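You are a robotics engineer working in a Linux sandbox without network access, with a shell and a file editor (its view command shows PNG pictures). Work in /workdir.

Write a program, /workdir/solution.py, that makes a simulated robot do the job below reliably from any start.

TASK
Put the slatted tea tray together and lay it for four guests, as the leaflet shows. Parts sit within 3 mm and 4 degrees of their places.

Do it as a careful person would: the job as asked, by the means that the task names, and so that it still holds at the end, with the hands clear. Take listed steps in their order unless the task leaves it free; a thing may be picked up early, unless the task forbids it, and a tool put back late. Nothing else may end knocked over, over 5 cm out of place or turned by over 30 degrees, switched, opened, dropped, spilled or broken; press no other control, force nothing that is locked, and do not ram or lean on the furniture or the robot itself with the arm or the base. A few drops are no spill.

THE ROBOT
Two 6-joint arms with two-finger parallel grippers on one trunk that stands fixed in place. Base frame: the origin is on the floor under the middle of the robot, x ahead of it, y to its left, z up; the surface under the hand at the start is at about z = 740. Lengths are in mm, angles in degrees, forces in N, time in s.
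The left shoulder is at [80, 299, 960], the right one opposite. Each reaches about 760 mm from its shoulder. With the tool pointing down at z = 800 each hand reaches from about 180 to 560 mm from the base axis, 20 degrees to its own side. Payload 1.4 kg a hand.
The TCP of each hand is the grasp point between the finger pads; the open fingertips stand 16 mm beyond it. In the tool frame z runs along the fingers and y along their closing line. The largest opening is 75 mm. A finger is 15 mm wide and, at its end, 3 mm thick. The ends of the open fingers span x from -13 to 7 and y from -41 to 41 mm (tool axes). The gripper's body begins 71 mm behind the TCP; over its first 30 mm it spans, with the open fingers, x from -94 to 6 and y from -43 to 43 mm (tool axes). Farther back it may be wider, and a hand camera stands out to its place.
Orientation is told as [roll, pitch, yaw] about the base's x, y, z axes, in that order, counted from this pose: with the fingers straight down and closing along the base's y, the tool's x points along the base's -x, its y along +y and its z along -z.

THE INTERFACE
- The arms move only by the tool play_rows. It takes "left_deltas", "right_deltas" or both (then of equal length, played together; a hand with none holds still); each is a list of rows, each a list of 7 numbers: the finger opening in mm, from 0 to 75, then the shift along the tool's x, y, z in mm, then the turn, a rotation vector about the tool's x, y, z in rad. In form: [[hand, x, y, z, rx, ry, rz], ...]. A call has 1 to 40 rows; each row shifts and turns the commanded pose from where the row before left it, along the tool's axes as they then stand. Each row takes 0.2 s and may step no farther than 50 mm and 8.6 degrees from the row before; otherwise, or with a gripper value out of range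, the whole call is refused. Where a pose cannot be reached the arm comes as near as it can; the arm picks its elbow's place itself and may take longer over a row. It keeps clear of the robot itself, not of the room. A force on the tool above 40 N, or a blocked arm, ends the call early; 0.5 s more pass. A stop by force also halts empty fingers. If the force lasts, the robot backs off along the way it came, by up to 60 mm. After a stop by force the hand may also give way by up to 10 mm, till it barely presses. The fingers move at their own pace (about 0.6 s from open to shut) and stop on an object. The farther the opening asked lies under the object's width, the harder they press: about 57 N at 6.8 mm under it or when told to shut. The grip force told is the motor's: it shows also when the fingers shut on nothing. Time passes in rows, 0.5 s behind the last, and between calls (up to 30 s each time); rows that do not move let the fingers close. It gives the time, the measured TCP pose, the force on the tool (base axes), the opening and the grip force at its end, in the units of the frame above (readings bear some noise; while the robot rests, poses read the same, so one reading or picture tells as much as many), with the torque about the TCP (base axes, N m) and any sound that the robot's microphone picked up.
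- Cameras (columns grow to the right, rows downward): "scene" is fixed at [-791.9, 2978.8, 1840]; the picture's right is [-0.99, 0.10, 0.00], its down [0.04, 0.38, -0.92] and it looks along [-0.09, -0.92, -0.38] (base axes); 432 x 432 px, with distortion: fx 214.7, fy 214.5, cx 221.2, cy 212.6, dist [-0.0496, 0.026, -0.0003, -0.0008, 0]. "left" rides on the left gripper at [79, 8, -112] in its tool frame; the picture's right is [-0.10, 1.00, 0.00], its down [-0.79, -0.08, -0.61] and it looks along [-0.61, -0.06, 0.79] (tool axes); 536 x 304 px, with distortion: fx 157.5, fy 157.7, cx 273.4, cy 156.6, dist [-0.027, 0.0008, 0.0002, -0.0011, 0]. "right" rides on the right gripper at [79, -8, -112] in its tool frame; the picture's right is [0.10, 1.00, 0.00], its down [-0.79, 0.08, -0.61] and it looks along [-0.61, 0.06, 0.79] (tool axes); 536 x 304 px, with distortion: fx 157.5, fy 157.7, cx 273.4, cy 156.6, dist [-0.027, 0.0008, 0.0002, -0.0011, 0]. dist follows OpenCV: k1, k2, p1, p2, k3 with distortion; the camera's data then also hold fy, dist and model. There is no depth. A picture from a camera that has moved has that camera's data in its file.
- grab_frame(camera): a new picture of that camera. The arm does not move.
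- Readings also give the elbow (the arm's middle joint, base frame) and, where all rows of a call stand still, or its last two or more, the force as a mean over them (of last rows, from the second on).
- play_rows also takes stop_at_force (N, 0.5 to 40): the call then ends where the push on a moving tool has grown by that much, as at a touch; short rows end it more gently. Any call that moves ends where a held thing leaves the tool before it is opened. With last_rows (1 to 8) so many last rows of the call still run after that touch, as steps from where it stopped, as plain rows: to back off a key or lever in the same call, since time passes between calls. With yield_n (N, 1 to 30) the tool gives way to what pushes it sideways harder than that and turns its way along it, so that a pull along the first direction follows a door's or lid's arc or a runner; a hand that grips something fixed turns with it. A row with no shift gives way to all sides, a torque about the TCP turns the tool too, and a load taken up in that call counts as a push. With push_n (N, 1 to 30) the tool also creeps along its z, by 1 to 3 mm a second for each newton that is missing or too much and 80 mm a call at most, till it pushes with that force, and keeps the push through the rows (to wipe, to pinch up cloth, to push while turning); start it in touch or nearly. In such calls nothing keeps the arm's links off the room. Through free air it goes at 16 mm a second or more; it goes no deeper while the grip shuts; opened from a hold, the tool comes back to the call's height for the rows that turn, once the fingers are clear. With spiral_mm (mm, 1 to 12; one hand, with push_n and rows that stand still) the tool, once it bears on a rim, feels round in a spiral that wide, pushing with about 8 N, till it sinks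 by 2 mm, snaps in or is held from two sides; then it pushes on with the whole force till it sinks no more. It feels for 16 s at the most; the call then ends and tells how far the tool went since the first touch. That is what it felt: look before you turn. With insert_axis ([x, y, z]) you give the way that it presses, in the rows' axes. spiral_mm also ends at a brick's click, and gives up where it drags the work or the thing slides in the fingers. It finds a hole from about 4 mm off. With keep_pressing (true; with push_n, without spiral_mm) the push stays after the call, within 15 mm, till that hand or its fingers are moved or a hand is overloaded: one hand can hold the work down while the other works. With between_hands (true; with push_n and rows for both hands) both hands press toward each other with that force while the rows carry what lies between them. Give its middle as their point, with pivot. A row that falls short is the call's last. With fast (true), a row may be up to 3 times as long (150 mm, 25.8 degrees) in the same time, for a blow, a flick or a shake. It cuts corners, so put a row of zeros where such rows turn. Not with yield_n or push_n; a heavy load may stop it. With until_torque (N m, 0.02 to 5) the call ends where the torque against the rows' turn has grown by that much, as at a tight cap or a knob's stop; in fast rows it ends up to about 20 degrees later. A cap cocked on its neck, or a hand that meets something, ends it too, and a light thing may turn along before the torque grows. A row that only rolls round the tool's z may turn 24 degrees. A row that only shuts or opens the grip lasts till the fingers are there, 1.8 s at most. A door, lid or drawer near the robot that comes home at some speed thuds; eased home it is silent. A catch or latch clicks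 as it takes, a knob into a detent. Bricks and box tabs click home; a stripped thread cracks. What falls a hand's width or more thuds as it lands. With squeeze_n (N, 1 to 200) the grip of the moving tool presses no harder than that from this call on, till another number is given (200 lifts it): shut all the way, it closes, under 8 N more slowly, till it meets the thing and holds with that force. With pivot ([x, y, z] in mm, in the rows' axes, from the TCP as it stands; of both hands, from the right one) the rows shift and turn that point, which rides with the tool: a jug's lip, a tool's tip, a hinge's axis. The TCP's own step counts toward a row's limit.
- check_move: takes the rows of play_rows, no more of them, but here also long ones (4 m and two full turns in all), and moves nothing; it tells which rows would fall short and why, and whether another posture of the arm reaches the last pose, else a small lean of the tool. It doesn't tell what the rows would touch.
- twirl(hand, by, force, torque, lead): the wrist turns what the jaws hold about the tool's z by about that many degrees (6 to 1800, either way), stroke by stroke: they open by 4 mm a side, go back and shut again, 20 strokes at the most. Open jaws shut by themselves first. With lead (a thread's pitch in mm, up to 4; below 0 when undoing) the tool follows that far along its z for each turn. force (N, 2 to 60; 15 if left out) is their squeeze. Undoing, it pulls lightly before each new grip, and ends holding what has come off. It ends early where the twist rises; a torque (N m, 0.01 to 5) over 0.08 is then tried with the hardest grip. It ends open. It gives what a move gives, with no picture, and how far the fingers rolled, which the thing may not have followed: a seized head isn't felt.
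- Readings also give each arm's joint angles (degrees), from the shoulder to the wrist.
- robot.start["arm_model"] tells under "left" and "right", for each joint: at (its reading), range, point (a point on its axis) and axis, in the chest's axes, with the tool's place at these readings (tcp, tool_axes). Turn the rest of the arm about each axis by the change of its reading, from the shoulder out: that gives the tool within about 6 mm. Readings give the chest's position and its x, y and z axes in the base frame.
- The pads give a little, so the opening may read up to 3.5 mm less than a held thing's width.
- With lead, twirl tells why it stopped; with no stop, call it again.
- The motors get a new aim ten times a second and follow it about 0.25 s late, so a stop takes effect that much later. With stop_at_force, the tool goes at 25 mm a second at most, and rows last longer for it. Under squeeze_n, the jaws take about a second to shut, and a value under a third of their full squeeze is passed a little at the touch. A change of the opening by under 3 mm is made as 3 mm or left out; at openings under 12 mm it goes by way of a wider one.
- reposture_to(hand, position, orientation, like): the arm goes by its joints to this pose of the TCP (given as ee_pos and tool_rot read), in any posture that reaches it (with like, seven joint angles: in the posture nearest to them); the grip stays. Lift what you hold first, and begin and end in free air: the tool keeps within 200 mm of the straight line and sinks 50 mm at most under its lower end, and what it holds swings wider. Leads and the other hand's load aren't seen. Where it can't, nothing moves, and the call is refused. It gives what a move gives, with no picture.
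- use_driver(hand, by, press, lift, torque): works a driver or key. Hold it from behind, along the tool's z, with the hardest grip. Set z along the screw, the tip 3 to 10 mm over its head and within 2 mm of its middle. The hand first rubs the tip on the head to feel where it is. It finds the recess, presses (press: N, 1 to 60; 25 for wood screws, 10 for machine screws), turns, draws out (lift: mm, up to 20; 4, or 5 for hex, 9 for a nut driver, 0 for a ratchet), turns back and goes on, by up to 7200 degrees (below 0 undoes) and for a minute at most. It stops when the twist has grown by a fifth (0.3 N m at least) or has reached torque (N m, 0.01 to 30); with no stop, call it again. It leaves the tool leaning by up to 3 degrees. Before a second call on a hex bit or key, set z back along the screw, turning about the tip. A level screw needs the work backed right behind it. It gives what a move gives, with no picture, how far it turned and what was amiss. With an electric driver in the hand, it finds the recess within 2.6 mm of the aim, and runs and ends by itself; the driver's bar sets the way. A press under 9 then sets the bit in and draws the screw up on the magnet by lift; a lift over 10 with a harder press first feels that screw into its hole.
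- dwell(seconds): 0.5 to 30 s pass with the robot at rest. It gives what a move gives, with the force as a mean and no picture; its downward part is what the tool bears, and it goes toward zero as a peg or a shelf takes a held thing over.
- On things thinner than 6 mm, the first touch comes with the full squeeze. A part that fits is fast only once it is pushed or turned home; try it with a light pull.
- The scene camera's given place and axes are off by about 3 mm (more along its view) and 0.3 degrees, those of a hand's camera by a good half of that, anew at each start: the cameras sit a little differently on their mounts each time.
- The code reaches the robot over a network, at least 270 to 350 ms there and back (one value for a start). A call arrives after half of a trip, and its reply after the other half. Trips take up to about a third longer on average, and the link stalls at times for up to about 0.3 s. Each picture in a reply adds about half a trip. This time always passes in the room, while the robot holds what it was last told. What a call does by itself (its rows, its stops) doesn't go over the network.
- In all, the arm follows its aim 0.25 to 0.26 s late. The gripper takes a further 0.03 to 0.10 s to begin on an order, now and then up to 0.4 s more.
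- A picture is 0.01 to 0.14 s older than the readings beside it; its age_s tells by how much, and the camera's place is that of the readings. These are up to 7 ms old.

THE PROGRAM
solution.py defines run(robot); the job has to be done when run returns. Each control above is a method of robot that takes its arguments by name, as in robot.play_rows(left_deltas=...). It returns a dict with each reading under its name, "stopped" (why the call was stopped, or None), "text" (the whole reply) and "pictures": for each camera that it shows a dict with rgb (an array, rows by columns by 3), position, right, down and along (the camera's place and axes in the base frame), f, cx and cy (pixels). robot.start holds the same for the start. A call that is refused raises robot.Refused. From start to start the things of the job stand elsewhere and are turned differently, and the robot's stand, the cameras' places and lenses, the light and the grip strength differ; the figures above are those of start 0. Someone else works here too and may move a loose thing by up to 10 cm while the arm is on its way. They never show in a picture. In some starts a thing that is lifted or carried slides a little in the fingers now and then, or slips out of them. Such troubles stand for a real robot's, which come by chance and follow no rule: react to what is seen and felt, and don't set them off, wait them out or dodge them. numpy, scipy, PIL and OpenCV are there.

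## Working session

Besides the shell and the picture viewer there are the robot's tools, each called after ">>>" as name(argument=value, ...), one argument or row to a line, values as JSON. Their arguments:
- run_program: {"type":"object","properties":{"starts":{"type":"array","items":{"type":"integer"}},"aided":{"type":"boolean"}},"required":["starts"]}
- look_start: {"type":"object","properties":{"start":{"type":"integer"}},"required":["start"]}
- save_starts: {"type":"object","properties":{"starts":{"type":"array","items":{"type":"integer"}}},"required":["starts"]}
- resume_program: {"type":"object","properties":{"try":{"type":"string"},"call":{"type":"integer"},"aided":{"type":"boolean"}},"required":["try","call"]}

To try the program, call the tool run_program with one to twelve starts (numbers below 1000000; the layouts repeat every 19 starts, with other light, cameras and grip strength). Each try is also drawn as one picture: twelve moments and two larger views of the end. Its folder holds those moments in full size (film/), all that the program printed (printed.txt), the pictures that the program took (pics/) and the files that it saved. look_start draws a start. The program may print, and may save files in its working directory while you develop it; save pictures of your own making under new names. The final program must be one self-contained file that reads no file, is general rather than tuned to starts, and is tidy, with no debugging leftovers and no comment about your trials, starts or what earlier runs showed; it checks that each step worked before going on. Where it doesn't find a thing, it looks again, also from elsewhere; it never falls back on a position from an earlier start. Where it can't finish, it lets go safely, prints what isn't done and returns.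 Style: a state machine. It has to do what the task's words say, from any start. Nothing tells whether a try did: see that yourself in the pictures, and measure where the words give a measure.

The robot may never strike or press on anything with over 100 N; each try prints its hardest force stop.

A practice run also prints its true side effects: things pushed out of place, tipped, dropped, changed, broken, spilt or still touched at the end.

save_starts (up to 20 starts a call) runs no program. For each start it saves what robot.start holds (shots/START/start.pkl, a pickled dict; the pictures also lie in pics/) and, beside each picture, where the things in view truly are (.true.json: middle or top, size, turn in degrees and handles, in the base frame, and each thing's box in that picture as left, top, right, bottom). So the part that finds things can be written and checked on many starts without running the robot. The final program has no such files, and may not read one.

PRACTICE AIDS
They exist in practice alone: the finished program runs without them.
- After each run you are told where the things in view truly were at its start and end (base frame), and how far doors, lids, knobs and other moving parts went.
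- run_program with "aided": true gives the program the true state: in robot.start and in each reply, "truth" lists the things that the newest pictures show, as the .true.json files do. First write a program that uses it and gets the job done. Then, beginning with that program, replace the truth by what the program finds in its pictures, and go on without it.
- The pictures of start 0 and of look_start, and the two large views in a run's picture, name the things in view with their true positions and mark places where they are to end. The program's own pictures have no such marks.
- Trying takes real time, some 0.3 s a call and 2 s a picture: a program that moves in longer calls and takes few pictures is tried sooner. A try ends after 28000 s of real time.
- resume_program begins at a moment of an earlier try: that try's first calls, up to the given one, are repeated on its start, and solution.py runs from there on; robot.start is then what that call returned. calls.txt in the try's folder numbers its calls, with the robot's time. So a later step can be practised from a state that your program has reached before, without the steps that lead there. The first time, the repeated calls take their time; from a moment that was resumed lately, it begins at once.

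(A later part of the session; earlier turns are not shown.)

```bash
cd /workdir; cat src/d_arm.py
```

```text
# -------------------------------------------------------------------------------------------------------------- arms

UPPER_ARM, FOREARM, WRIST, ELBOW_BEND = 264.0, 252.24, 74.2, 13.72
TOOL, DOWN = np.array([44.0, 0.0, 166.1]), np.diag([-1.0, 1.0, -1.0])
LOWEST, HIGHEST = np.array([-148, -88, 2, -88, 2, -118.0]), np.array([173, 118, 175, 88, 178, 118.0])
WIDE_OPEN = 75.0
FRICTION = np.array([0.25, 0.75, 0.4, 0.35, 0.35, 0.4])

# Spread of an arm's errors: joint offsets, sag, slack in the gears, the tool's offset, and what wanders with the posture.
ARM_ERRORS = np.r_[[1.2] * 6, [0.4] * 3, [0.15] * 6, [5] * 3, [3] * 3, [1.5] * 3, [0.4] * 3]
OFFSET, WANDER = slice(15, 21), slice(21, 27)


class Trouble(Exception):
    """A step did not go as planned."""


def from_reading(position, angles):
    return pose(position, Rotation.from_euler("xyz", angles, degrees=True).as_matrix() @ DOWN)


class Hand:
    """One arm. Its pose is where the tool truly is, as far as the pictures have told."""

    def __init__(self, robot, side):
        self.robot, self.side, self.sign = robot, side, 1 if side == "left" else -1
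        self.shoulder = np.array([60.0, 300.0 * self.sign, 960.0])
        self.gripper, self.wood = Gripper(self.sign), WOOD
        self.errors, self.slack, self.travelled = np.zeros(len(ARM_ERRORS)), np.zeros(6), 0.0
        self.bias, self.friction = np.zeros(6), FRICTION.copy()
        self.read(robot.start)
        self.aim, self.command, self.opening = self.forward(self.q), self.q, WIDE_OPEN
        shot = robot.start["pictures"][side]
        axes = Rotation.from_matrix(np.c_[shot["right"], shot["down"], shot["along"]]).as_matrix()
        self.mount = inverse(self.forward(self.q)) @ pose(shot["position"], axes)
        self.mount_doubt = np.diag([2.0, 2.0, 2.0, 0.1, 0.1, 0.1]) ** 2

    # ---- kinematics

    def forward(self, q):
        q, s = np.moveaxis(np.asarray(q, float), -1, 0), self.sign
        a, b = np.radians(q[1]), np.radians(q[1] + q[2] - ELBOW_BEND)
        swing = turn(2, -s * q[0])
        pitch = swing @ turn(1, q[1] + q[2] + q[3] - 180)
        R = pitch @ turn(0, s * (q[4] - 90)) @ turn(2, s * q[5]) @ DOWN
        out, up = 20 + UPPER_ARM * np.sin(a) + FOREARM * np.sin(b), UPPER_ARM * np.cos(a) + FOREARM * np.cos(b)
        wrist = self.shoulder + swing[..., 0] * out[..., None] + UP * up[..., None] - WRIST * pitch[..., 2]
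        return pose(wrist + R @ TOOL, R)

    def backward(self, T):
        """Joint angles for a pose, or for the nearest one if it is too far, and their margin to the arm's limits."""
        s, R = self.sign, T[..., :3, :3]
        W = T[..., :3, 3] - R @ TOOL - self.shoulder
        swing = np.degrees(np.arctan2(W[..., 1], W[..., 0]))
        M = turn(2, -swing) @ R @ DOWN
        pitch, roll = np.arctan2(M[..., 0, 2], M[..., 2, 2]), -np.arcsin(np.clip(M[..., 1, 2], -1, 1))
        out, up = length(W[..., :2]) + WRIST * np.sin(pitch) - 20, W[..., 2] + WRIST * np.cos(pitch)
        span = np.hypot(out, up)
        bend = np.arccos(np.clip((span ** 2 - UPPER_ARM ** 2 - FOREARM ** 2) / (2 * UPPER_ARM * FOREARM), -1, 0.99))
        lift = np.arctan2(out, up) - np.arctan2(FOREARM * np.sin(bend), UPPER_ARM + FOREARM * np.cos(bend))
        lift, bend, pitch, roll, spin = np.degrees([lift, bend, pitch, roll, np.arctan2(M[..., 1, 0], M[..., 1, 1])])
        q = np.stack([-s * swing, lift, bend + ELBOW_BEND, pitch + 180 - lift - bend - ELBOW_BEND, 90 + s * roll, s * spin], -1)
        limits = np.minimum(q - LOWEST, HIGHEST - q).min(-1)
        return q, np.minimum(np.minimum(UPPER_ARM + FOREARM - span, limits), (length(W[..., :2]) - 90) / 3)

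    def joint_errors(self, q):
        """How the true joint angles differ from the read ones, per unit of each error."""
        hand = -0.4 * np.sin(np.radians(q[..., 1] + q[..., 2] + q[..., 3] - 180))
        elbow = hand + np.sin(np.radians(q[..., 1] + q[..., 2] - ELBOW_BEND))
        load = np.stack([elbow + 1.5 * np.sin(np.radians(q[..., 1])) - 1.5, elbow - 1, hand], -1)
        table = np.zeros(q.shape + (15,))
        table[..., :6], table[..., 9:] = np.eye(6), np.diag(self.slack)
        table[..., [1, 2, 3], [6, 7, 8]] = load
        return table

    def offset(self):
        return nudge(self.errors[OFFSET] + self.errors[WANDER])

    def pose_at(self, q):
        return self.forward(q + self.joint_errors(q) @ self.errors[:15]) @ self.offset()

    def joints_for(self, T):
        """The readings at which the tool truly has this pose, and the margin to the arm's limits."""
        true, margin = self.backward(T @ inverse(self.offset()))
        q = true - self.joint_errors(true) @ self.errors[:15]
        q = true - self.joint_errors(q) @ self.errors[:15]
        return q, np.minimum(margin, self.backward(self.forward(q))[1])

    @property
    def pose(self):
        return self.pose_at(self.q)

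    @property
    def camera(self):
        return self.pose @ self.mount

    def sensitivity(self):
        """How the tool moves, in its own axes, per unit of each error."""
        here = self.pose
        joints = np.array([difference(here, T) for T in self.pose_at(self.q + 0.01 * np.eye(6))]).T * 100
        return np.hstack([joints @ self.joint_errors(self.q), np.eye(6), np.eye(6)])

    # ---- motion

    def read(self, reply):
        self.q = self.backward(from_reading(reply[self.side + "_ee_pos"], reply[self.side + "_tool_rot"]))[0]
        self.width, self.force = reply[self.side + "_grip_width"], np.array(reply[self.side + "_force"])

    def passed(self, waypoints):
        """Follow the slack in the gears along the joint angles that the arm went through."""
        for step in np.diff(waypoints, axis=0):
            self.slack = np.clip(self.slack + step / 0.15, -1, 1)
            self.travelled += length(step)

    def anchor(self):
        """Make the commanded pose known again by sending the arm to the pose that it reads."""
        T, before = self.forward(self.q), self.q
        position, angles = T[:3, 3].round(1), Rotation.from_matrix(T[:3, :3] @ DOWN).as_euler("xyz", degrees=True).round(1)
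        try:
            self.read(self.robot.reposture_to(hand=self.side, position=position.tolist(), orientation=angles.tolist(),
                                              like=np.insert(self.q, 2, 0).tolist()))
        except self.robot.Refused:
            pass
        self.aim, self.command = from_reading(position, angles), before
        self.passed([before, self.q])

    def rows(self, commands):
        """Rows that lead through joint commands, rounded as the robot rounds them."""
        for T in self.forward(commands):
            step = difference(self.aim, T)
            for left in range(int(max(length(step[:3]) / 45, length(step[3:]) / 8)) + 1, 0, -1):
                step = difference(self.aim, T) / left
                shift, twist = step[:3].round(1), np.radians(step[3:]).round(3)
                self.aim = self.aim @ nudge(np.r_[shift, np.degrees(twist)])
                yield [float(self.opening), *shift.tolist(), *twist.tolist()]

    def play(self, commands, **options):
        """Play joint commands; a stop loses the commanded pose."""
        rows = list(self.rows(commands))
        self.command = commands[-1]
        for first in range(0, len(rows), 40):
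            try:
                reply = self.robot.play_rows(**{self.side + "_deltas": rows[first:first + 40]}, **options)
                self.read(reply)
                stopped = reply["stopped"]
            except self.robot.Refused as refusal:
                stopped = refusal
            if stopped:
                self.anchor()
                raise Trouble(f"the {self.side} arm was stopped: {stopped}")

    def follow(self, waypoints, speed=150.0, learn=True):
        """Go through joint readings, leading each joint by what it lags behind in its direction of travel."""
        way = np.vstack([self.q, waypoints])
        poses = self.forward(way)
        steps = np.array([difference(a, b) for a, b in zip(poses, poses[1:])])
        time = np.r_[0, np.cumsum(np.maximum(length(steps[:, :3]) / speed, length(steps[:, 3:]) / min(speed / 4, 30)) + 1e-6)]
        ticks = np.linspace(0, time[-1], int(time[-1] / 0.2) + 2)
        way = np.stack([np.interp(ticks, time, joint) for joint in way.T], -1)
        commands, direction, mark, lag = [], np.zeros(6), way[0], self.q - self.command
        for q in way[1:]:
            moving = np.abs(q - mark) > 0.05
            direction, mark = np.where(moving, np.sign(q - mark), direction), np.where(moving, q, mark)
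            lag = np.where(direction == 0, lag, self.bias - direction * self.friction)
            commands.append(q - lag)
        self.play(commands + commands[-1:])
        self.passed([*way[:-1], self.q])
        if learn:
            surprise = (self.q - way[-1]).clip(-1, 1) * (direction != 0)
            self.bias += np.where(np.abs(way - way[0]).max(0) > 5, 0.5, 0.4) * surprise
            self.friction = (self.friction - 0.2 * surprise * direction).clip(0.4 * FRICTION, 1.8 * FRICTION)

    def shift(self, T, speed=50.0, learn=True):
        """Move the tool straight to a pose near by."""
        here = self.pose
        step = difference(here, T)
        self.follow([self.joints_for(here @ nudge(step * share))[0] for share in (0.25, 0.5, 0.75, 1)], speed, learn)

    def rise(self, height, speed=70.0):
        self.shift(raised(self.pose, height), speed)

    def fingers(self, opening, **options):
        self.opening = opening
        self.play([self.command] * 3, **options)

    def picture(self, shot=None):
        """Take a picture; while the fingers are wide open, their outline tells where the camera sits."""
        picture = Picture(shot or self.robot.grab_frame(camera=self.side)["pictures"][self.side], self.wood)
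        self.wood = picture.wood
        if self.width > WIDE_OPEN - 0.7 and self.mount_doubt[0, 0] > 0.015:
            guess = inverse(self.mount)
            sighting, = align(picture, [(self.gripper, guess)], self.mount_doubt + np.diag([1, 1, 1, 0, 0, 0]))
            if sighting.agreement > 0.6:
                doubt = np.linalg.inv(sighting.information) + np.diag([0.2, 0.2, 0.2, 0.1, 0.1, 0.1]) ** 2
                gain = self.mount_doubt @ np.linalg.inv(self.mount_doubt + doubt)
                self.mount = inverse(guess @ nudge(gain @ difference(guess, sighting.fitted)))
                self.mount_doubt -= gain @ self.mount_doubt
        picture.mask(self.gripper, self.width, self.mount)
        return picture
```

```bash
cd /workdir; cat src/e_world.py
```

```text
# ------------------------------------------------------------------------------------------------------------- world

SEATED = np.array([0, 0, 0.2, 0.15, 0.15, 0])
LOOSE = np.array([6, 6, 2.5, 4, 4, 6.0])
LEAFLET_HEIGHT, LEAFLET_SLOPE = 270.0, 2.0
MAP_CORNER, MAP_SIZE, CELL = np.array([0.0, -1100.0]), np.array([1100, 2200]), 10


def cells_under(points, size):
    return tuple(np.moveaxis(((points[..., :2] - MAP_CORNER) / size).astype(int).clip(0, MAP_SIZE // size - 1), -1, 0))


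def carry_over(T):
    """Turns a small motion of a frame into that of a frame which sits at T in it."""
    back = T[:3, :3].T
    return np.block([[back, -np.radians(back @ np.cross(np.eye(3), T[:3, 3]))], [np.zeros((3, 3)), back]])


class Part:
    """A part lies on the table (no parent), sits on another part, or is in a hand."""

    def __init__(self, shape, slot):
        self.shape, self.slot = shape, slot
        self.parent, self.local = None, None
        self.hits = self.misses = 0
        self.in_view = self.covered = False

    @property
    def pose(self):
        return self.local if self.parent is None else self.parent.pose @ self.local

    @property
    def resting(self):
        """The pose, upright unless the part clearly leans."""
        return upright(self.pose) if lean(self.pose) < 6 else self.pose

    @property
    def stands_on_table(self):
        return self.parent is None and abs(self.local[2, 3] - TABLE) < 2 and lean(self.local) < 2

    @property
    def lost(self):
        return self.local is None or self.misses > 0


class World:
    """A Kalman filter over the arms' errors and the parts' poses, and a map of where the table is bare."""

    def __init__(self, hands):
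        n = len(ARM_ERRORS)
        self.hands = hands
        for i, hand in enumerate(hands):
            hand.slot, hand.parent = slice(n * i, n * i + n), None
        shapes = [shape for shape in SHAPES for _ in range(shape.count)]
        self.parts = [Part(shape, slice(2 * n + 6 * i, 2 * n + 6 * i + 6)) for i, shape in enumerate(shapes)]
        self.covariance = np.diag(np.r_[ARM_ERRORS, ARM_ERRORS, np.zeros(6 * len(shapes))] ** 2)
        self.frame = self.parts[0]
        cells = (np.moveaxis(np.indices(MAP_SIZE // CELL), 0, -1) + 0.5) * CELL + MAP_CORNER
        self.cells = np.dstack([cells, np.full(cells.shape[:2], TABLE)])
        self.bare, self.white = np.zeros((2, *cells.shape[:2]), int)
        self.occupied = np.zeros(cells.shape[:2], bool)

    def of(self, shape):
        return [part for part in self.parts if part.shape is shape]

    def known(self):
        return [part for part in self.parts if part.local is not None]

    # ---- the filter

    def motion(self, thing):
        """How a part or a hand moves, in its own axes, per unit of the filter's state."""
        J = np.zeros((6, len(self.covariance)))
        if isinstance(thing, Hand):
            J[:, thing.slot] = thing.sensitivity()
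        elif thing is not None:
            J = carry_over(thing.local) @ self.motion(thing.parent)
            J[:, thing.slot] += np.eye(6)
        return J

    def relative_motion(self, parts, hand):
        back, own = inverse(hand.pose), self.motion(hand)
        return np.vstack([self.motion(part) - carry_over(back @ part.pose) @ own for part in parts])

    def blur(self, part, spread):
        """Add doubt to a part's pose: in its own axes or, while it is held, in those of the tool."""
        A = carry_over(part.local if isinstance(part.parent, Hand) else np.eye(4)) * spread
        self.covariance[part.slot, part.slot] += A @ A.T

    def forget(self, part, axes, spread):
        rows = np.arange(part.slot.start, part.slot.stop)[axes]
        self.covariance[rows, :] = self.covariance[:, rows] = 0
        self.covariance[rows, rows] = np.square(spread)

    def attach(self, part, parent):
        """Let a part move with another parent from now on."""
        local = part.pose if parent is None else inverse(parent.pose) @ part.pose
        change = np.eye(len(self.covariance))
        change[part.slot] = self.motion(part) - carry_over(local) @ self.motion(parent)
        self.covariance = change @ self.covariance @ change.T
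        part.parent, part.local = parent, local

    def seat(self, part, height):
        """Take it that a part stands upright at this height over its parent."""
        part.local = flat(*part.local[:2, 3], height, heading(part.local))
        self.forget(part, [2, 3, 4], SEATED[2:5])

    def drop(self, part):
        """Take it that a part has fallen, and lies somewhere under where it was."""
        part.parent, part.local, part.misses = None, flat(*part.pose[:2, 3], TABLE, heading(part.pose)), 1
        self.forget(part, np.arange(6), SEATED + (15, 15, 0, 0, 0, 10))

    def age(self, hand):
        """An arm's wandering error fades and renews itself as the arm moves."""
        if hand.travelled:
            kept, rows = np.exp(-0.03 - hand.travelled / 40), np.arange(hand.slot.start, hand.slot.stop)[WANDER]
            self.covariance[rows, :] *= kept
            self.covariance[:, rows] *= kept
            self.covariance[rows, rows] += (1 - kept ** 2) * ARM_ERRORS[WANDER] ** 2
            hand.errors[WANDER] *= kept
            hand.travelled = 0.0

    def absorb(self, hand, pairs):
        """Update the filter by sightings of parts."""
        parts, n = [part for part, _ in pairs], 6 * len(pairs)
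        information, pull = np.zeros((n, n)), np.zeros(n)
        for i, (part, s) in enumerate(pairs):
            ray, own = np.r_[s.eye, 0, 0, 0], slice(6 * i, 6 * i + 6)
            bias = np.diag(np.r_[[length(s.eye) / 900] * 3, [min(1.0, 20 / max(part.shape.half))] * 3] ** 2)
            damping = np.linalg.inv(np.eye(6) + s.information @ (bias + np.outer(ray, ray) * part.shape.scale_doubt ** 2))
            information[own, own], pull[own] = damping @ s.information, damping @ s.pull
        x = np.zeros(len(self.covariance))
        for _ in range(3):
            A, back = self.relative_motion(parts, hand), inverse(hand.camera)
            miss = np.concatenate([difference(s.seen, back @ part.pose) for part, s in pairs])
            gain = self.covariance @ A.T @ np.linalg.inv(np.eye(n) + information @ A @ self.covariance @ A.T)
            step = gain @ (pull + information @ (A @ x - miss)) - x
            x += step
            for other in self.hands:
                other.errors += step[other.slot]
            for part in self.known():
                part.local = part.local @ nudge(step[part.slot])
        self.covariance -= gain @ information @ A @ self.covariance
        self.covariance = (self.covariance + self.covariance.T) / 2

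    # ---- looking

    def look(self, hand, shot=None):
        """Take a picture, follow the known parts in it, and search it for the lost ones."""
        picture = hand.picture(shot)
        self.age(hand)
        for part in self.known():
            part.in_view = False
            self.blur(part, (0.3, 0.1, 0.3, 0.25, 0.5, 0.25) if part.parent is hand else (0.04, 0.04, 0, 0, 0, 0.03))
        self.track(hand, picture)
        for shapes in ((SLAT, PAN, FRAME), (TEAPOT, PITCHER, SIEVE, CUP, LID)):
            self.search(hand, picture, shapes)
        self.map_table(hand, picture)
        return picture

    def scene(self, hand, but=()):
        back = inverse(hand.camera)
        return [(part.shape, back @ part.pose) for part in self.known() if part not in but and not part.lost]

    def fit(self, hand, picture, parts, extra=0.0):
        A, back = self.relative_motion(parts, hand), inverse(hand.camera)
        covariance = A @ self.covariance @ A.T + np.diag(np.resize(SEATED * 2 + 0.25 + extra, len(A)) ** 2)
        return align(picture, [(part.shape, back @ part.pose) for part in parts], covariance, self.scene(hand, parts))

    def track(self, hand, picture):
        back = inverse(hand.camera)
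        middles = {part: (back @ part.pose)[:3, 3] for part in self.known() if not part.covered}
        parts = [part for part, at in middles.items() if length(at) < 330 + 5 * max(part.shape.half) and length(at) < 750
                 and at[2] > 0.3 * length(at) - max(part.shape.half)]
        if not parts:
            return
        pairs = list(zip(parts, self.fit(hand, picture, parts)))
        good = [(part, s) for part, s in pairs if s.good and (not part.lost or s.share > 0.3)]
        if good:
            self.absorb(hand, good)
        for part, s in pairs:
            if (part, s) not in good and s.amount > 10 and s.share > 0.25:
                spread = LOOSE * (1, 1, 0, 0, 0, 1) if part.stands_on_table else LOOSE
                wide, = self.fit(hand, picture, [part], spread)
                if wide.good and wide.support > 0.5 and wide.agreement > 0.75 and (wide.share > 0.45 or part.parent is hand):
                    self.blur(part, spread)
                    self.absorb(hand, [(part, wide)])
                    good.append((part, wide))
                elif s.agreement > 0.7 and not part.lost:
                    self.absorb(hand, [(part, s)])
                    good.append((part, s))
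                elif s.share > 0.4 and s.amount > 14 and part.parent is not hand and s.eye[2] > 0.3 * length(s.eye):
                    part.misses += 1
        for part, s in good:
            part.hits, part.misses, part.in_view, part.sighting = part.hits + 1, 0, True, s

    def pick_likeliest(self, hand, picture, part, options):
        """Give a held part the pose, among some in the tool's axes, that the picture bears out best."""
        spread = np.diag(LOOSE / 2) ** 2
        tries = [align(picture, [(part.shape, inverse(hand.mount) @ option)], spread, self.scene(hand, [part]))[0] for option in options]
        part.local = options[np.argmax([s.agreement + 0.3 * s.support for s in tries])]

    def expected(self, hand, picture):
        """For each colour, the pixels that the parts which are not lost account for."""
        masks = {colour: np.zeros_like(picture.blind) for colour in picture.colours}
        for shape, seen in self.scene(hand):
            if shape is FRAME:
                solid = np.vstack([rectangle(*FRAME.half, z, DARK, 0, 20)[:, POINT] for z in (0, FRAME.height)])
            else:
                solid = np.vstack([shape.skin[::7], shape.skin[::7] * (1, 1, 0)])
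            for colour, mask in masks.items():
                if colour in (COLOUR[shape.contrast], "wood") or shape is SLAT:
                    picture.paint(mask, apply(seen, solid), int(shape is not SLAT or colour in ("yellow", "wood")))
        return {colour: cv2.dilate(mask, np.ones((7, 7), np.uint8)) > 0 for colour, mask in masks.items()}

    def guesses(self, hand, picture, shape, patches):
        """Poses at which a shape might make the patches of its colour; an oblong's y axis points away from the robot."""
        camera = hand.camera
        _, labels, stats, _ = cv2.connectedComponentsWithStats(patches)
        for label in np.flatnonzero(stats[1:, cv2.CC_STAT_AREA] > 25) + 1:
            patch = (labels == label).astype(np.uint8)
            rays = picture.rays(cv2.findContours(patch, cv2.RETR_EXTERNAL, cv2.CHAIN_APPROX_NONE)[0][0][:, 0]) @ camera[:3, :3].T
            if rays[:, 2].max() > -0.2:
                continue
            for level in self.levels(shape, camera[:3, 3], rays.mean(0)):
                ground = camera[:3, 3] + rays * (level + shape.waist - camera[2, 3]) / rays[:, 2:]
                (x, y), sides, angle = cv2.minAreaRect(ground[:, :2].astype(np.float32))
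                short, long = np.array(sorted(sides)) / 2 / sorted(shape.half)
                if not (0.45 < long < 2.6 and 0.5 < short < 2.0) or length(np.array([x, y]) - camera[:2, 3]) > 620:
                    continue
                if shape.period == 180:
                    yaws = [(angle + 90 * ((sides[0] > sides[1]) != (shape.half[0] > shape.half[1]))) % 180 - 180]
                else:
                    yaws = np.arange(0, 360, 30) if shape.period else [0.0]
                    depth = cv2.distanceTransform(np.pad(patch, 1), cv2.DIST_L2, 5)[1:-1, 1:-1]
                    ray = camera[:3, :3] @ picture.rays(np.argwhere(depth > 0.8 * depth.max()).mean(0)[None, ::-1])[0]
                    x, y, _ = camera[:3, 3] + ray * (level + shape.waist - camera[2, 3]) / ray[2]
                yield [flat(x, y, level, yaw) for yaw in yaws]

    def levels(self, shape, eye, ray):
        """The heights at which a part seen along this ray may stand."""
        if shape is not FRAME and self.frame.local is not None:
            spot = apply(inverse(self.frame.pose), (eye + ray * (TABLE + FRAME.height + shape.waist - eye[2]) / ray[2])[None])[0]
            if (np.abs(spot[:2]) < np.array(FRAME.half) + 10).all():
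                return TABLE, TABLE + FRAME.floor + 1, TABLE + FRAME.ledge_top, TABLE + FRAME.height
        return TABLE,

    def search(self, hand, picture, shapes):
        shapes = [shape for shape in shapes if any(part.lost and part.parent is not hand for part in self.of(shape))]
        if not shapes:
            return
        expected, back, others, found = self.expected(hand, picture), inverse(hand.camera), self.scene(hand), []
        own = self.motion(hand)
        for shape in shapes:
            colour = COLOUR[shape.contrast]
            patches = (picture.colours[colour] & ~expected[colour] & (picture.blind == 0)).astype(np.uint8)
            patches = cv2.morphologyEx(cv2.morphologyEx(patches, cv2.MORPH_CLOSE, np.ones((2, 2))), cv2.MORPH_OPEN, np.ones((3, 3)))
            for guesses in self.guesses(hand, picture, shape, patches):
                A = carry_over(inverse(hand.pose) @ guesses[0]) @ own
                doubt = np.sqrt(np.diag(A @ self.covariance @ A.T)).clip(0, 15)
                spread = np.diag(np.r_[9, 9, doubt[2] + 0.5, doubt[3:5] + 0.3, 4 if shape.period == 180 else 12] ** 2)
                tries = [align(picture, [(shape, back @ guess)], spread, others)[0] for guess in guesses]
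                s = max(tries, key=lambda s: s.agreement * s.amount ** 0.1)
                if s.good and s.share > 0.55 and s.agreement > 0.72 and s.inside > 0.55 and s.outside < 0.35:
                    found.append((s, guesses[0][2, 3]))
        pairs = []
        for s, level in sorted(found, key=lambda f: -f[0].agreement):
            at = hand.camera @ s.fitted
            gaps = {part: length(part.pose[:2, 3] - at[:2, 3]) for part in self.known()}
            free = [part for part in self.of(s.shape) if part.lost and part.parent is not hand]
            if not free or any(gap < 25 and not part.lost and part.shape.period != 180 or gap < 20 and not part.lost
                               and part.shape is s.shape for part, gap in gaps.items()):
                continue
            part = min(free, key=lambda p: gaps.get(p, 150))
            part.parent, part.local = None, flat(*at[:2, 3], level, heading(at))
            self.forget(part, np.arange(6), SEATED + (60, 60, 0, 0, 0, 15) if level == TABLE else LOOSE * (10, 10, 2, 1, 1, 2))
            part.hits, part.misses, part.in_view, part.sighting = 1, 0, True, s
            pairs.append((part, s))
        if pairs:
            self.absorb(hand, pairs)

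    def map_table(self, hand, picture):
        """Count, for each cell of the table, how often it showed bare wood or something white and unknown."""
        for part in self.known():
            if part.in_view and part.hits > 1 and part.parent is None:
                self.occupied[cells_under(apply(part.pose, part.shape.skin[::9]), CELL)] = True
        if sum(part.in_view for part in self.known()) < 3:
            return
        Q = apply(inverse(hand.camera), self.cells.reshape(-1, 3))
        pixels = picture.project(Q)
        clear = picture.shows(Q) & (length(Q) < min(800, 3.3 * (hand.camera[2, 3] - TABLE)))
        clear &= ~picture.lookup(self.expected(hand, picture)["wood"], pixels)
        wood = cv2.erode(cv2.medianBlur(picture.colours["wood"].astype(np.uint8), 5), np.ones((3, 3))) > 0
        self.bare += (clear & picture.lookup(wood, pixels)).reshape(self.bare.shape)
        self.white += (clear & picture.lookup(picture.colours["grey"] & (picture.light > 1.2), pixels)).reshape(self.bare.shape)

    def leaflet(self):
        """How high the leaflet may stand over each cell: it is white, stands behind the frame and leans back."""
        spots = apply(inverse(self.frame.pose), self.cells) if self.frame.local is not None else 0 * self.cells
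        white = cv2.morphologyEx(((spots[..., 1] > 200) & (self.white > self.bare)).astype(np.uint8), cv2.MORPH_OPEN, np.ones((3, 3)))
        white = cv2.morphologyEx(white, cv2.MORPH_CLOSE, np.ones((7, 7)))
        near = (white > 0) & (np.abs(spots[..., 0]) < 350)
        if not near.any():
            return white * np.float32(LEAFLET_HEIGHT)
        depths = [spots @ turn(2, angle)[:, 1] for angle in range(-30, 31, 2)]
        depth = max((depth - depth[near].min() for depth in depths), key=lambda depth: np.exp(-depth[near] / 20).sum())
        rise = np.where(depth > -15, LEAFLET_SLOPE * (depth + 18), np.inf)
        return (cv2.dilate(white, np.ones((3, 3))) * np.minimum(rise, LEAFLET_HEIGHT)).astype(np.float32)

    def work_area(self):
        """The cells of bare table among the places where parts have been seen."""
        hull = np.zeros(self.bare.shape, np.uint8)
        cv2.fillConvexPoly(hull, cv2.convexHull(np.argwhere(self.occupied)[:, ::-1].astype(np.int32)), 1)
        bare = cv2.morphologyEx(((self.bare > self.white) | self.occupied).astype(np.uint8), cv2.MORPH_CLOSE, np.ones((3, 3)))
        return (cv2.dilate(hull, np.ones((11, 11))) & bare) > 0
```

```bash
cd /workdir; cat src/f_planner.py
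```

```text
# ----------------------------------------------------------------------------------------------------------- planner

GRID = 2
FINGERTIP = 16.0
TILTS = (-30, -20, -10, 0, 10, 20, 30, 38, 45, 50, 54, 58, 61)
ALL_ROUND = np.arange(0, 360, 15)
STAGING_COST = 30.0
TRUNK = ((160, 400, 885), (120, 380, 1030))
GRIPPER_BODY = np.array([(x, y, -71.0) for x in (-94, 6) for y in (-43, 43)])


class Grips:
    """A family of ways to hold a shape, as tool poses in its axes; those of one kind differ only by its symmetry.

    The pads touch the shape at the height `contact`, `depth` above the fingertips. Lifted by `entry` they are clear of it.
    With a skew (twist, roll, shift) the hand comes in at another pose, and the part gives way as the fingers close.
    """

    def __init__(self, shape, width, opening, contact, depth, squeeze, headings, offsets=(0,), skews=((0, 0, 0),),
                 tilts=TILTS, cost=0.0):
        self.width, self.opening, self.release, self.squeeze = width, opening, width + (2 if shape is SLAT else 9), squeeze
        self.entry, self.least_cost = shape.height - contact + depth + 7, cost
        yaw, tilt, offset, skew = (grid.ravel() for grid in np.meshgrid(headings, tilts, offsets, range(len(skews))))
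        twist, roll, shift = np.array(skews, float)[skew].T
        dip = np.maximum(0, depth * np.cos(np.radians(tilt)) + 5.5 * np.abs(np.sin(np.radians(tilt))) - depth)
        spot = flat(0, 0, contact + dip, yaw) @ flat(offset, 0, 0)
        tool = pose(R=turn(1, -tilt) @ DOWN) @ flat(0, 0, depth - FINGERTIP)
        held, approach = spot @ tool, spot @ flat(0, shift, 0, twist) @ pose(R=turn(0, roll)) @ tool
        closed, wide = (np.vstack([Gripper(sign).cloud(gap) for sign in (-1, 1)]) for gap in (width + 9, opening))
        tips = apply(approach, wide[wide[:, 2] > 10])[..., 2].min(1)
        approach = raised(approach, np.where(roll != 0, 0.3 - tips, 0))

        def clear(T, cloud, lifts):
            points = np.vstack([apply(raised(T, lift), cloud) for lift in lifts])
            return shape.distance(points[points[:, 2] < shape.height + 3]).min(initial=9) > 2

        fits = np.array([clear(a, closed, (0, 12, 24)) and clear(b, wide, (0, 12, 24)) for a, b in zip(held, approach)])
        self.held, self.approach = held[fits], approach[fits]
        self.cost = (cost + 0.35 * np.abs(tilt) + 0.008 * tilt ** 2 + 0.2 * np.abs(offset) + 0.2 * np.maximum(offset, 0)
                     + 0.5 * np.abs(twist) + 0.3 * np.abs(shift))[fits]
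        kinds = np.c_[yaw % (shape.period or 1), tilt, offset][fits]
        _, self.samples, self.kind = np.unique(kinds, axis=0, return_index=True, return_inverse=True)

    def best_of_kind(self, costs):
        best = np.full(len(self.samples), np.inf)
        np.minimum.at(best, self.kind, costs)
        return best[self.kind]


def either_way(*angles):
    return sorted({(base + sign * angle) % 360 for base in (0, 180) for sign in (-1, 1) for angle in angles})


# The first family of each shape is the one to set it in its place with; the others only fetch it from an awkward spot.
GRIPS = {
    PAN: [Grips(PAN, 6, 30, 17, 8, 45, (0, 180), (-16, 0))],
    SLAT: [Grips(SLAT, 30, 46, 10, 6, 40, (90, 270), (-60, -30, 0, 25, 50)),
           Grips(SLAT, 30, 46, 10, 6, 40, (90, 270), (-45, 0, 45), [(0, r, s * r) for r in (-10, 10) for s in (0, -0.45)],
                 (-20, 0, 20), 25),
           Grips(SLAT, 30, 62, 10, 6, 40, (90, 270), (-62, -30, 0), [(t, 0, 0) for t in (-30, -15, 15, 30)], TILTS[3:11], 20)],
    TEAPOT: [Grips(TEAPOT, 57, 75, 20, 10, 25, either_way(0, 15, 30, 40, 48, 55, 62)),
             Grips(TEAPOT, 42, 58, 52, 7, 30, ALL_ROUND, tilts=TILTS[3:], cost=15),
             Grips(TEAPOT, 7.5, 36, 36, 12, 45, (0, 180), (-46,), [(t, 0, 0) for t in (-20, -10, 0, 10, 20)], TILTS[3:], 20)],
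    PITCHER: [Grips(PITCHER, 56, 75, 22, 10, 25, ALL_ROUND[np.abs(wrap(ALL_ROUND, 180)) < 65])],
    SIEVE: [Grips(SIEVE, 58, 75, 24.5, 8, 15, ALL_ROUND)],
    LID: [Grips(LID, 12, 34, 23.5, 6, 18, ALL_ROUND)],
    CUP: [Grips(CUP, 47.5, 75, 30.5, 11, 16, ALL_ROUND),
          Grips(CUP, 47.5, 75, 30.5, 7, 16, ALL_ROUND, tilts=TILTS[8:], cost=10)]}


def sole(shape):
    """A sparse grid over the shape's footprint."""
    return np.unique(((shape.skin / 8).round() * 8).clip(shape.skin.min(0), shape.skin.max(0)) * (1, 1, 0), axis=0)


def symmetries(shape):
    return flat(0, 0, 0, np.arange(0, 360, shape.period or 10))


def grown(heights, margin):
    return cv2.dilate(heights, cv2.getStructuringElement(cv2.MORPH_ELLIPSE, (2 * margin // GRID + 1,) * 2))


def trunk_margin(hand, q):
    """How far the gripper stays out of the zone in which the robot guards its trunk."""
    x, y, z = np.moveaxis(apply(hand.forward(q), GRIPPER_BODY), -1, 0)
    return np.maximum.reduce([x - 177, np.abs(y) - 420, z - 897]).min(-1)


class Plan(NamedTuple):
    """How to take a part and, unless it can go straight to its place, the spot on the table to leave it at."""
    cost: float = np.inf
    hand: Hand = None
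    grips: Grips = None
    grip: int = 0
    spot: np.ndarray = None


def cheapest(*plans):
    return min(plans, key=lambda plan: plan.cost)


class Planner:
    """Chooses grips and routes over a height map of the table, from which the part in question is left out."""

    def __init__(self, world, part=None):
        self.world, self.part = world, part
        parts, trunk = np.full((2, *MAP_SIZE // GRID), TABLE, np.float32)
        for other in world.known():
            if other is not part and (part is None or other.parent is not part) and not isinstance(other.parent, Hand):
                skin = apply(other.pose, other.shape.skin)
                np.maximum.at(parts, cells_under(skin, GRID), skin[:, 2])
        for x, y, z in TRUNK:
            rows, columns = cells_under(np.array([(x, -y), (x, y)]), GRID)
            trunk[:rows[0], columns[0]:columns[1]] = z
        leaflet = cv2.resize(world.leaflet(), parts.shape[::-1], interpolation=cv2.INTER_NEAREST) + TABLE
        self.tops = {margin: np.maximum(leaflet, grown(np.maximum(parts, trunk), margin)) for margin in (0, 4, 10, 20)}
        self.tops["passing"] = np.maximum.reduce([grown(parts, 20) + 18, grown(trunk, 8), leaflet])
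        self.tops["tall"] = cv2.dilate(np.maximum(trunk, leaflet), np.ones((31, 31))) + 10

    def depths(self, points, *margins):
        """How deep the points reach under the things on the table, when these are grown by each margin."""
        cells = cells_under(points, GRID)
        return [(self.tops[margin][cells] - points[..., 2]).max(-1) for margin in margins]

    def reach_costs(self, hand, tools):
        """How near each pose takes the arm to the ends of its joints, or to where the robot guards its trunk."""
        q, margin = hand.joints_for(tools)
        margin = np.minimum(margin, hand.joints_for(raised(tools, GRIPS[self.part.shape][0].entry + 15))[1] + 1)
        margin = np.minimum(margin, trunk_margin(hand, q))
        return np.where(margin > 3, 0.6 * np.maximum(0, 22 - margin) + 3 * np.maximum(0, 8 - margin), np.inf)

    def costs(self, hand, tools, opening):
        """What speaks against each tool pose: the arm's limits, and things close to the gripper."""
        costs = self.reach_costs(hand, tools)
        near = np.flatnonzero(costs < np.inf)
        cloud = hand.gripper.cloud(opening)
        tips, body = (apply(tools[near], cloud[which]) for which in (cloud[:, 2] > -12, cloud[:, 2] <= -12))
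        if self.part.shape is SLAT and opening < GRIPS[SLAT][0].opening:
            tips[..., 2] += 10
        (touch, close, loose), (hit, beside) = self.depths(tips, 0, 4, 10), self.depths(body, 10, 20)
        costs[near] += np.where((touch > 0) | (hit > -4), np.inf,
                                25 * (close > 0) + 6 * (loose > 0) + 2 * np.maximum(0, hit + 12) + 5 * (beside > -10))
        return costs

    def pick_opening(self, grips):
        in_pocket = self.part.shape is SLAT and TABLE + FRAME.ledge_top - 8 < self.part.pose[2, 3] < TABLE + FRAME.height - 3
        return grips.release + 1 if in_pocket else grips.opening

    def pick_costs(self, hand, grips, at, opening):
        costs = self.costs(hand, at @ grips.approach, opening) + grips.cost
        if grips.least_cost:
            swung = apply(at @ grips.approach @ inverse(grips.held), sole(self.part.shape)) * (1, 1, 0) + at[2, 3] * UP
            costs += 40 * (self.depths(swung, 4)[0] > 3)
        return costs

    def place_costs(self, hand, grips, at):
        """For each grip, the cost of the best way to set the part down at a pose with it."""
        return grips.best_of_kind(self.costs(hand, at @ grips.held, grips.release))

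    def plan(self, target, banned=()):
        families, hands, best = GRIPS[self.part.shape], self.world.hands, Plan()
        main = families[0]
        places = {hand: self.place_costs(hand, main, target) + main.cost + 60 * (lean(main.held) < 149) for hand in hands}
        onward = min((costs + main.cost).min() for costs in places.values())
        for grips in families:
            if grips.least_cost + STAGING_COST * (grips is not main) > best.cost:
                continue
            picks = {hand: self.pick_costs(hand, grips, self.part.resting, self.pick_opening(grips)) for hand in hands}
            for hand, family, grip in banned:
                picks[hand][grip if family is grips else []] += 60
            for hand in hands if grips is main else ():
                costs = picks[hand] + places[hand]
                best = cheapest(best, Plan(costs.min(), hand, grips, costs.argmin()))
            for hand in hands:
                if picks[hand].min() + STAGING_COST + onward < best.cost:
                    best = cheapest(best, self.staging(hand, grips, picks[hand], places))
        return best

    def free_spots(self):
        """Poses at which the part would stand on bare table, well clear of the others."""
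        shape, world = self.part.shape, self.world
        x, y, z = world.cells[::3, ::3][world.work_area()[::3, ::3]].T
        spots = flat(x[:, None], y[:, None], z[:, None], np.arange(0, shape.period or 1, 30)).reshape(-1, 4, 4)
        footprint = apply(spots, sole(shape)[::1 + len(sole(shape)) // 100])
        return spots[(self.depths(footprint, 20)[0] < 1) & world.work_area()[cells_under(footprint, CELL)].all(-1)]

    def staging(self, hand, grips, picks, places):
        """The best plan that leaves the part on the table, from where some hand can take it on to the target."""
        main, spots, best = GRIPS[self.part.shape][0], self.free_spots(), Plan()
        if not len(spots):
            return best
        rough, onward = np.full((2, len(spots)), np.inf)
        for k in np.argsort(picks)[:6]:
            tools = spots[:, None] @ grips.held[grips.kind == grips.kind[k]][::1 if self.part.shape.period else 3]
            rough = np.minimum(rough, picks[k] + self.reach_costs(hand, tools).min(1))
        for other, costs in places.items():
            costs = costs + main.cost
            for k in np.argsort(costs + 0.01 * np.cos(np.arange(len(costs))))[:6]:
                onward = np.minimum(onward, costs[k] + self.reach_costs(other, spots @ main.held[k]))
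        haul = 0.03 * length(spots[:, :2, 3] - self.part.pose[:2, 3])
        rough += onward + haul + STAGING_COST
        for tried, i in enumerate(np.argsort(rough)[:200]):
            if rough[i] >= best.cost or tried > 30 and best.cost < np.inf:
                break
            there = picks + self.place_costs(hand, grips, spots[i])
            rest = min((self.pick_costs(other, main, spots[i], main.opening) + costs).min() for other, costs in places.items())
            best = cheapest(best, Plan(there.min() + rest + haul[i] + STAGING_COST, hand, grips, there.argmin(), spots[i]))
        return best

    def turn_for(self, hand, target, opening):
        """The turn of the held part, among those that look alike, with which it is best set down; None if there is none."""
        turns = symmetries(self.part.shape)
        tools = target @ turns @ inverse(self.part.local)
        costs = self.costs(hand, tools, opening) + 0.02 * np.abs(hand.joints_for(tools)[0][:, 5])
        return turns[costs.argmin()] if costs.min() < np.inf else None

    def viewpoint(self, hand, point, height, spin=0.0):
        """The tool pose from which the camera best sees a point from about this height; None if there is none."""
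        towards = np.degrees(np.arctan2(*(point - hand.shoulder)[1::-1]))
        tilt, swerve, rise = (grid.ravel() for grid in np.meshgrid(np.arange(-20, 51, 10), (-30, 0, 30), (0, 40, 80)))
        R = turn(2, towards + spin + swerve) @ turn(1, -tilt) @ DOWN
        ray = R @ unit(np.array([-0.3, 0, 1]))
        tools = pose(point + ray * ((height + rise) / ray[:, 2])[:, None] - R @ hand.mount[:3, 3], R)
        clear = self.depths(apply(tools, hand.gripper.cloud(WIDE_OPEN)), 20)[0] < -20
        costs = np.where(clear & (hand.joints_for(tools)[1] > 6), np.abs(tilt) + np.abs(swerve) + 0.5 * rise, np.inf)
        return tools[costs.argmin()] if costs.min() < np.inf else None

    def route(self, hand, target):
        """Joint readings that lead to a tool pose: up, across as low as is safe, and down."""
        def joints(T):
            return hand.joints_for(T)[0].clip(LOWEST + 2, HIGHEST - 2)

        points = hand.gripper.cloud(hand.opening or hand.width)
        if self.part is not None and self.part.parent is hand:
            points = np.vstack([points, apply(self.part.local, sole(self.part.shape))])
        end, distance, best = joints(target), length(target[:3, 3] - hand.pose[:3, 3]), (np.inf, None)
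        share = np.linspace(0, 1, 3 + int(np.abs(end - hand.q).max() / 1.5 + distance / 20))
        direct = hand.pose_at(hand.q + share[:, None] * (end - hand.q))
        inward = unit((hand.shoulder - direct[:, :3, 3]) * (1, 1, 0)) * np.sin(np.pi * share)[:, None] ** 0.7
        for bow, bearing in ((0, 0), (50, 0), (50, 180), (60, 90), (60, 270), (110, 0), (110, 180), (130, 90), (130, 270)):
            if 0.5 * bow >= best[0]:
                break
            base, lift = pose(bow * inward @ turn(2, bearing)) @ direct, np.zeros(len(share))
            for _ in range(5):
                way = joints(raised(base, lift))
                lacking, near = self.depths(apply(hand.pose_at(way), points), "passing", "tall")
                lacking = np.maximum(lacking, 20.0 * (trunk_margin(hand, way) < 1))
                if lacking.max() < 3:
                    break
                lift = np.maximum(lift, lift + lacking)
                lift = np.minimum(np.maximum.accumulate(lift), np.maximum.accumulate(lift[::-1])[::-1])
            cost = lift.max() + 0.5 * bow + 150 * (near > 0).mean()
            if lacking.max() < 10 and cost < best[0]:
                up, down = (joints(raised(base[i], lift[i] * np.linspace(0, 1, 5))) for i in (0, -1))
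                best = cost, np.vstack([up[1:], way, down[::-1]])
        if best[1] is None:
            raise Trouble("there is no clear way")
        return best[1]
```

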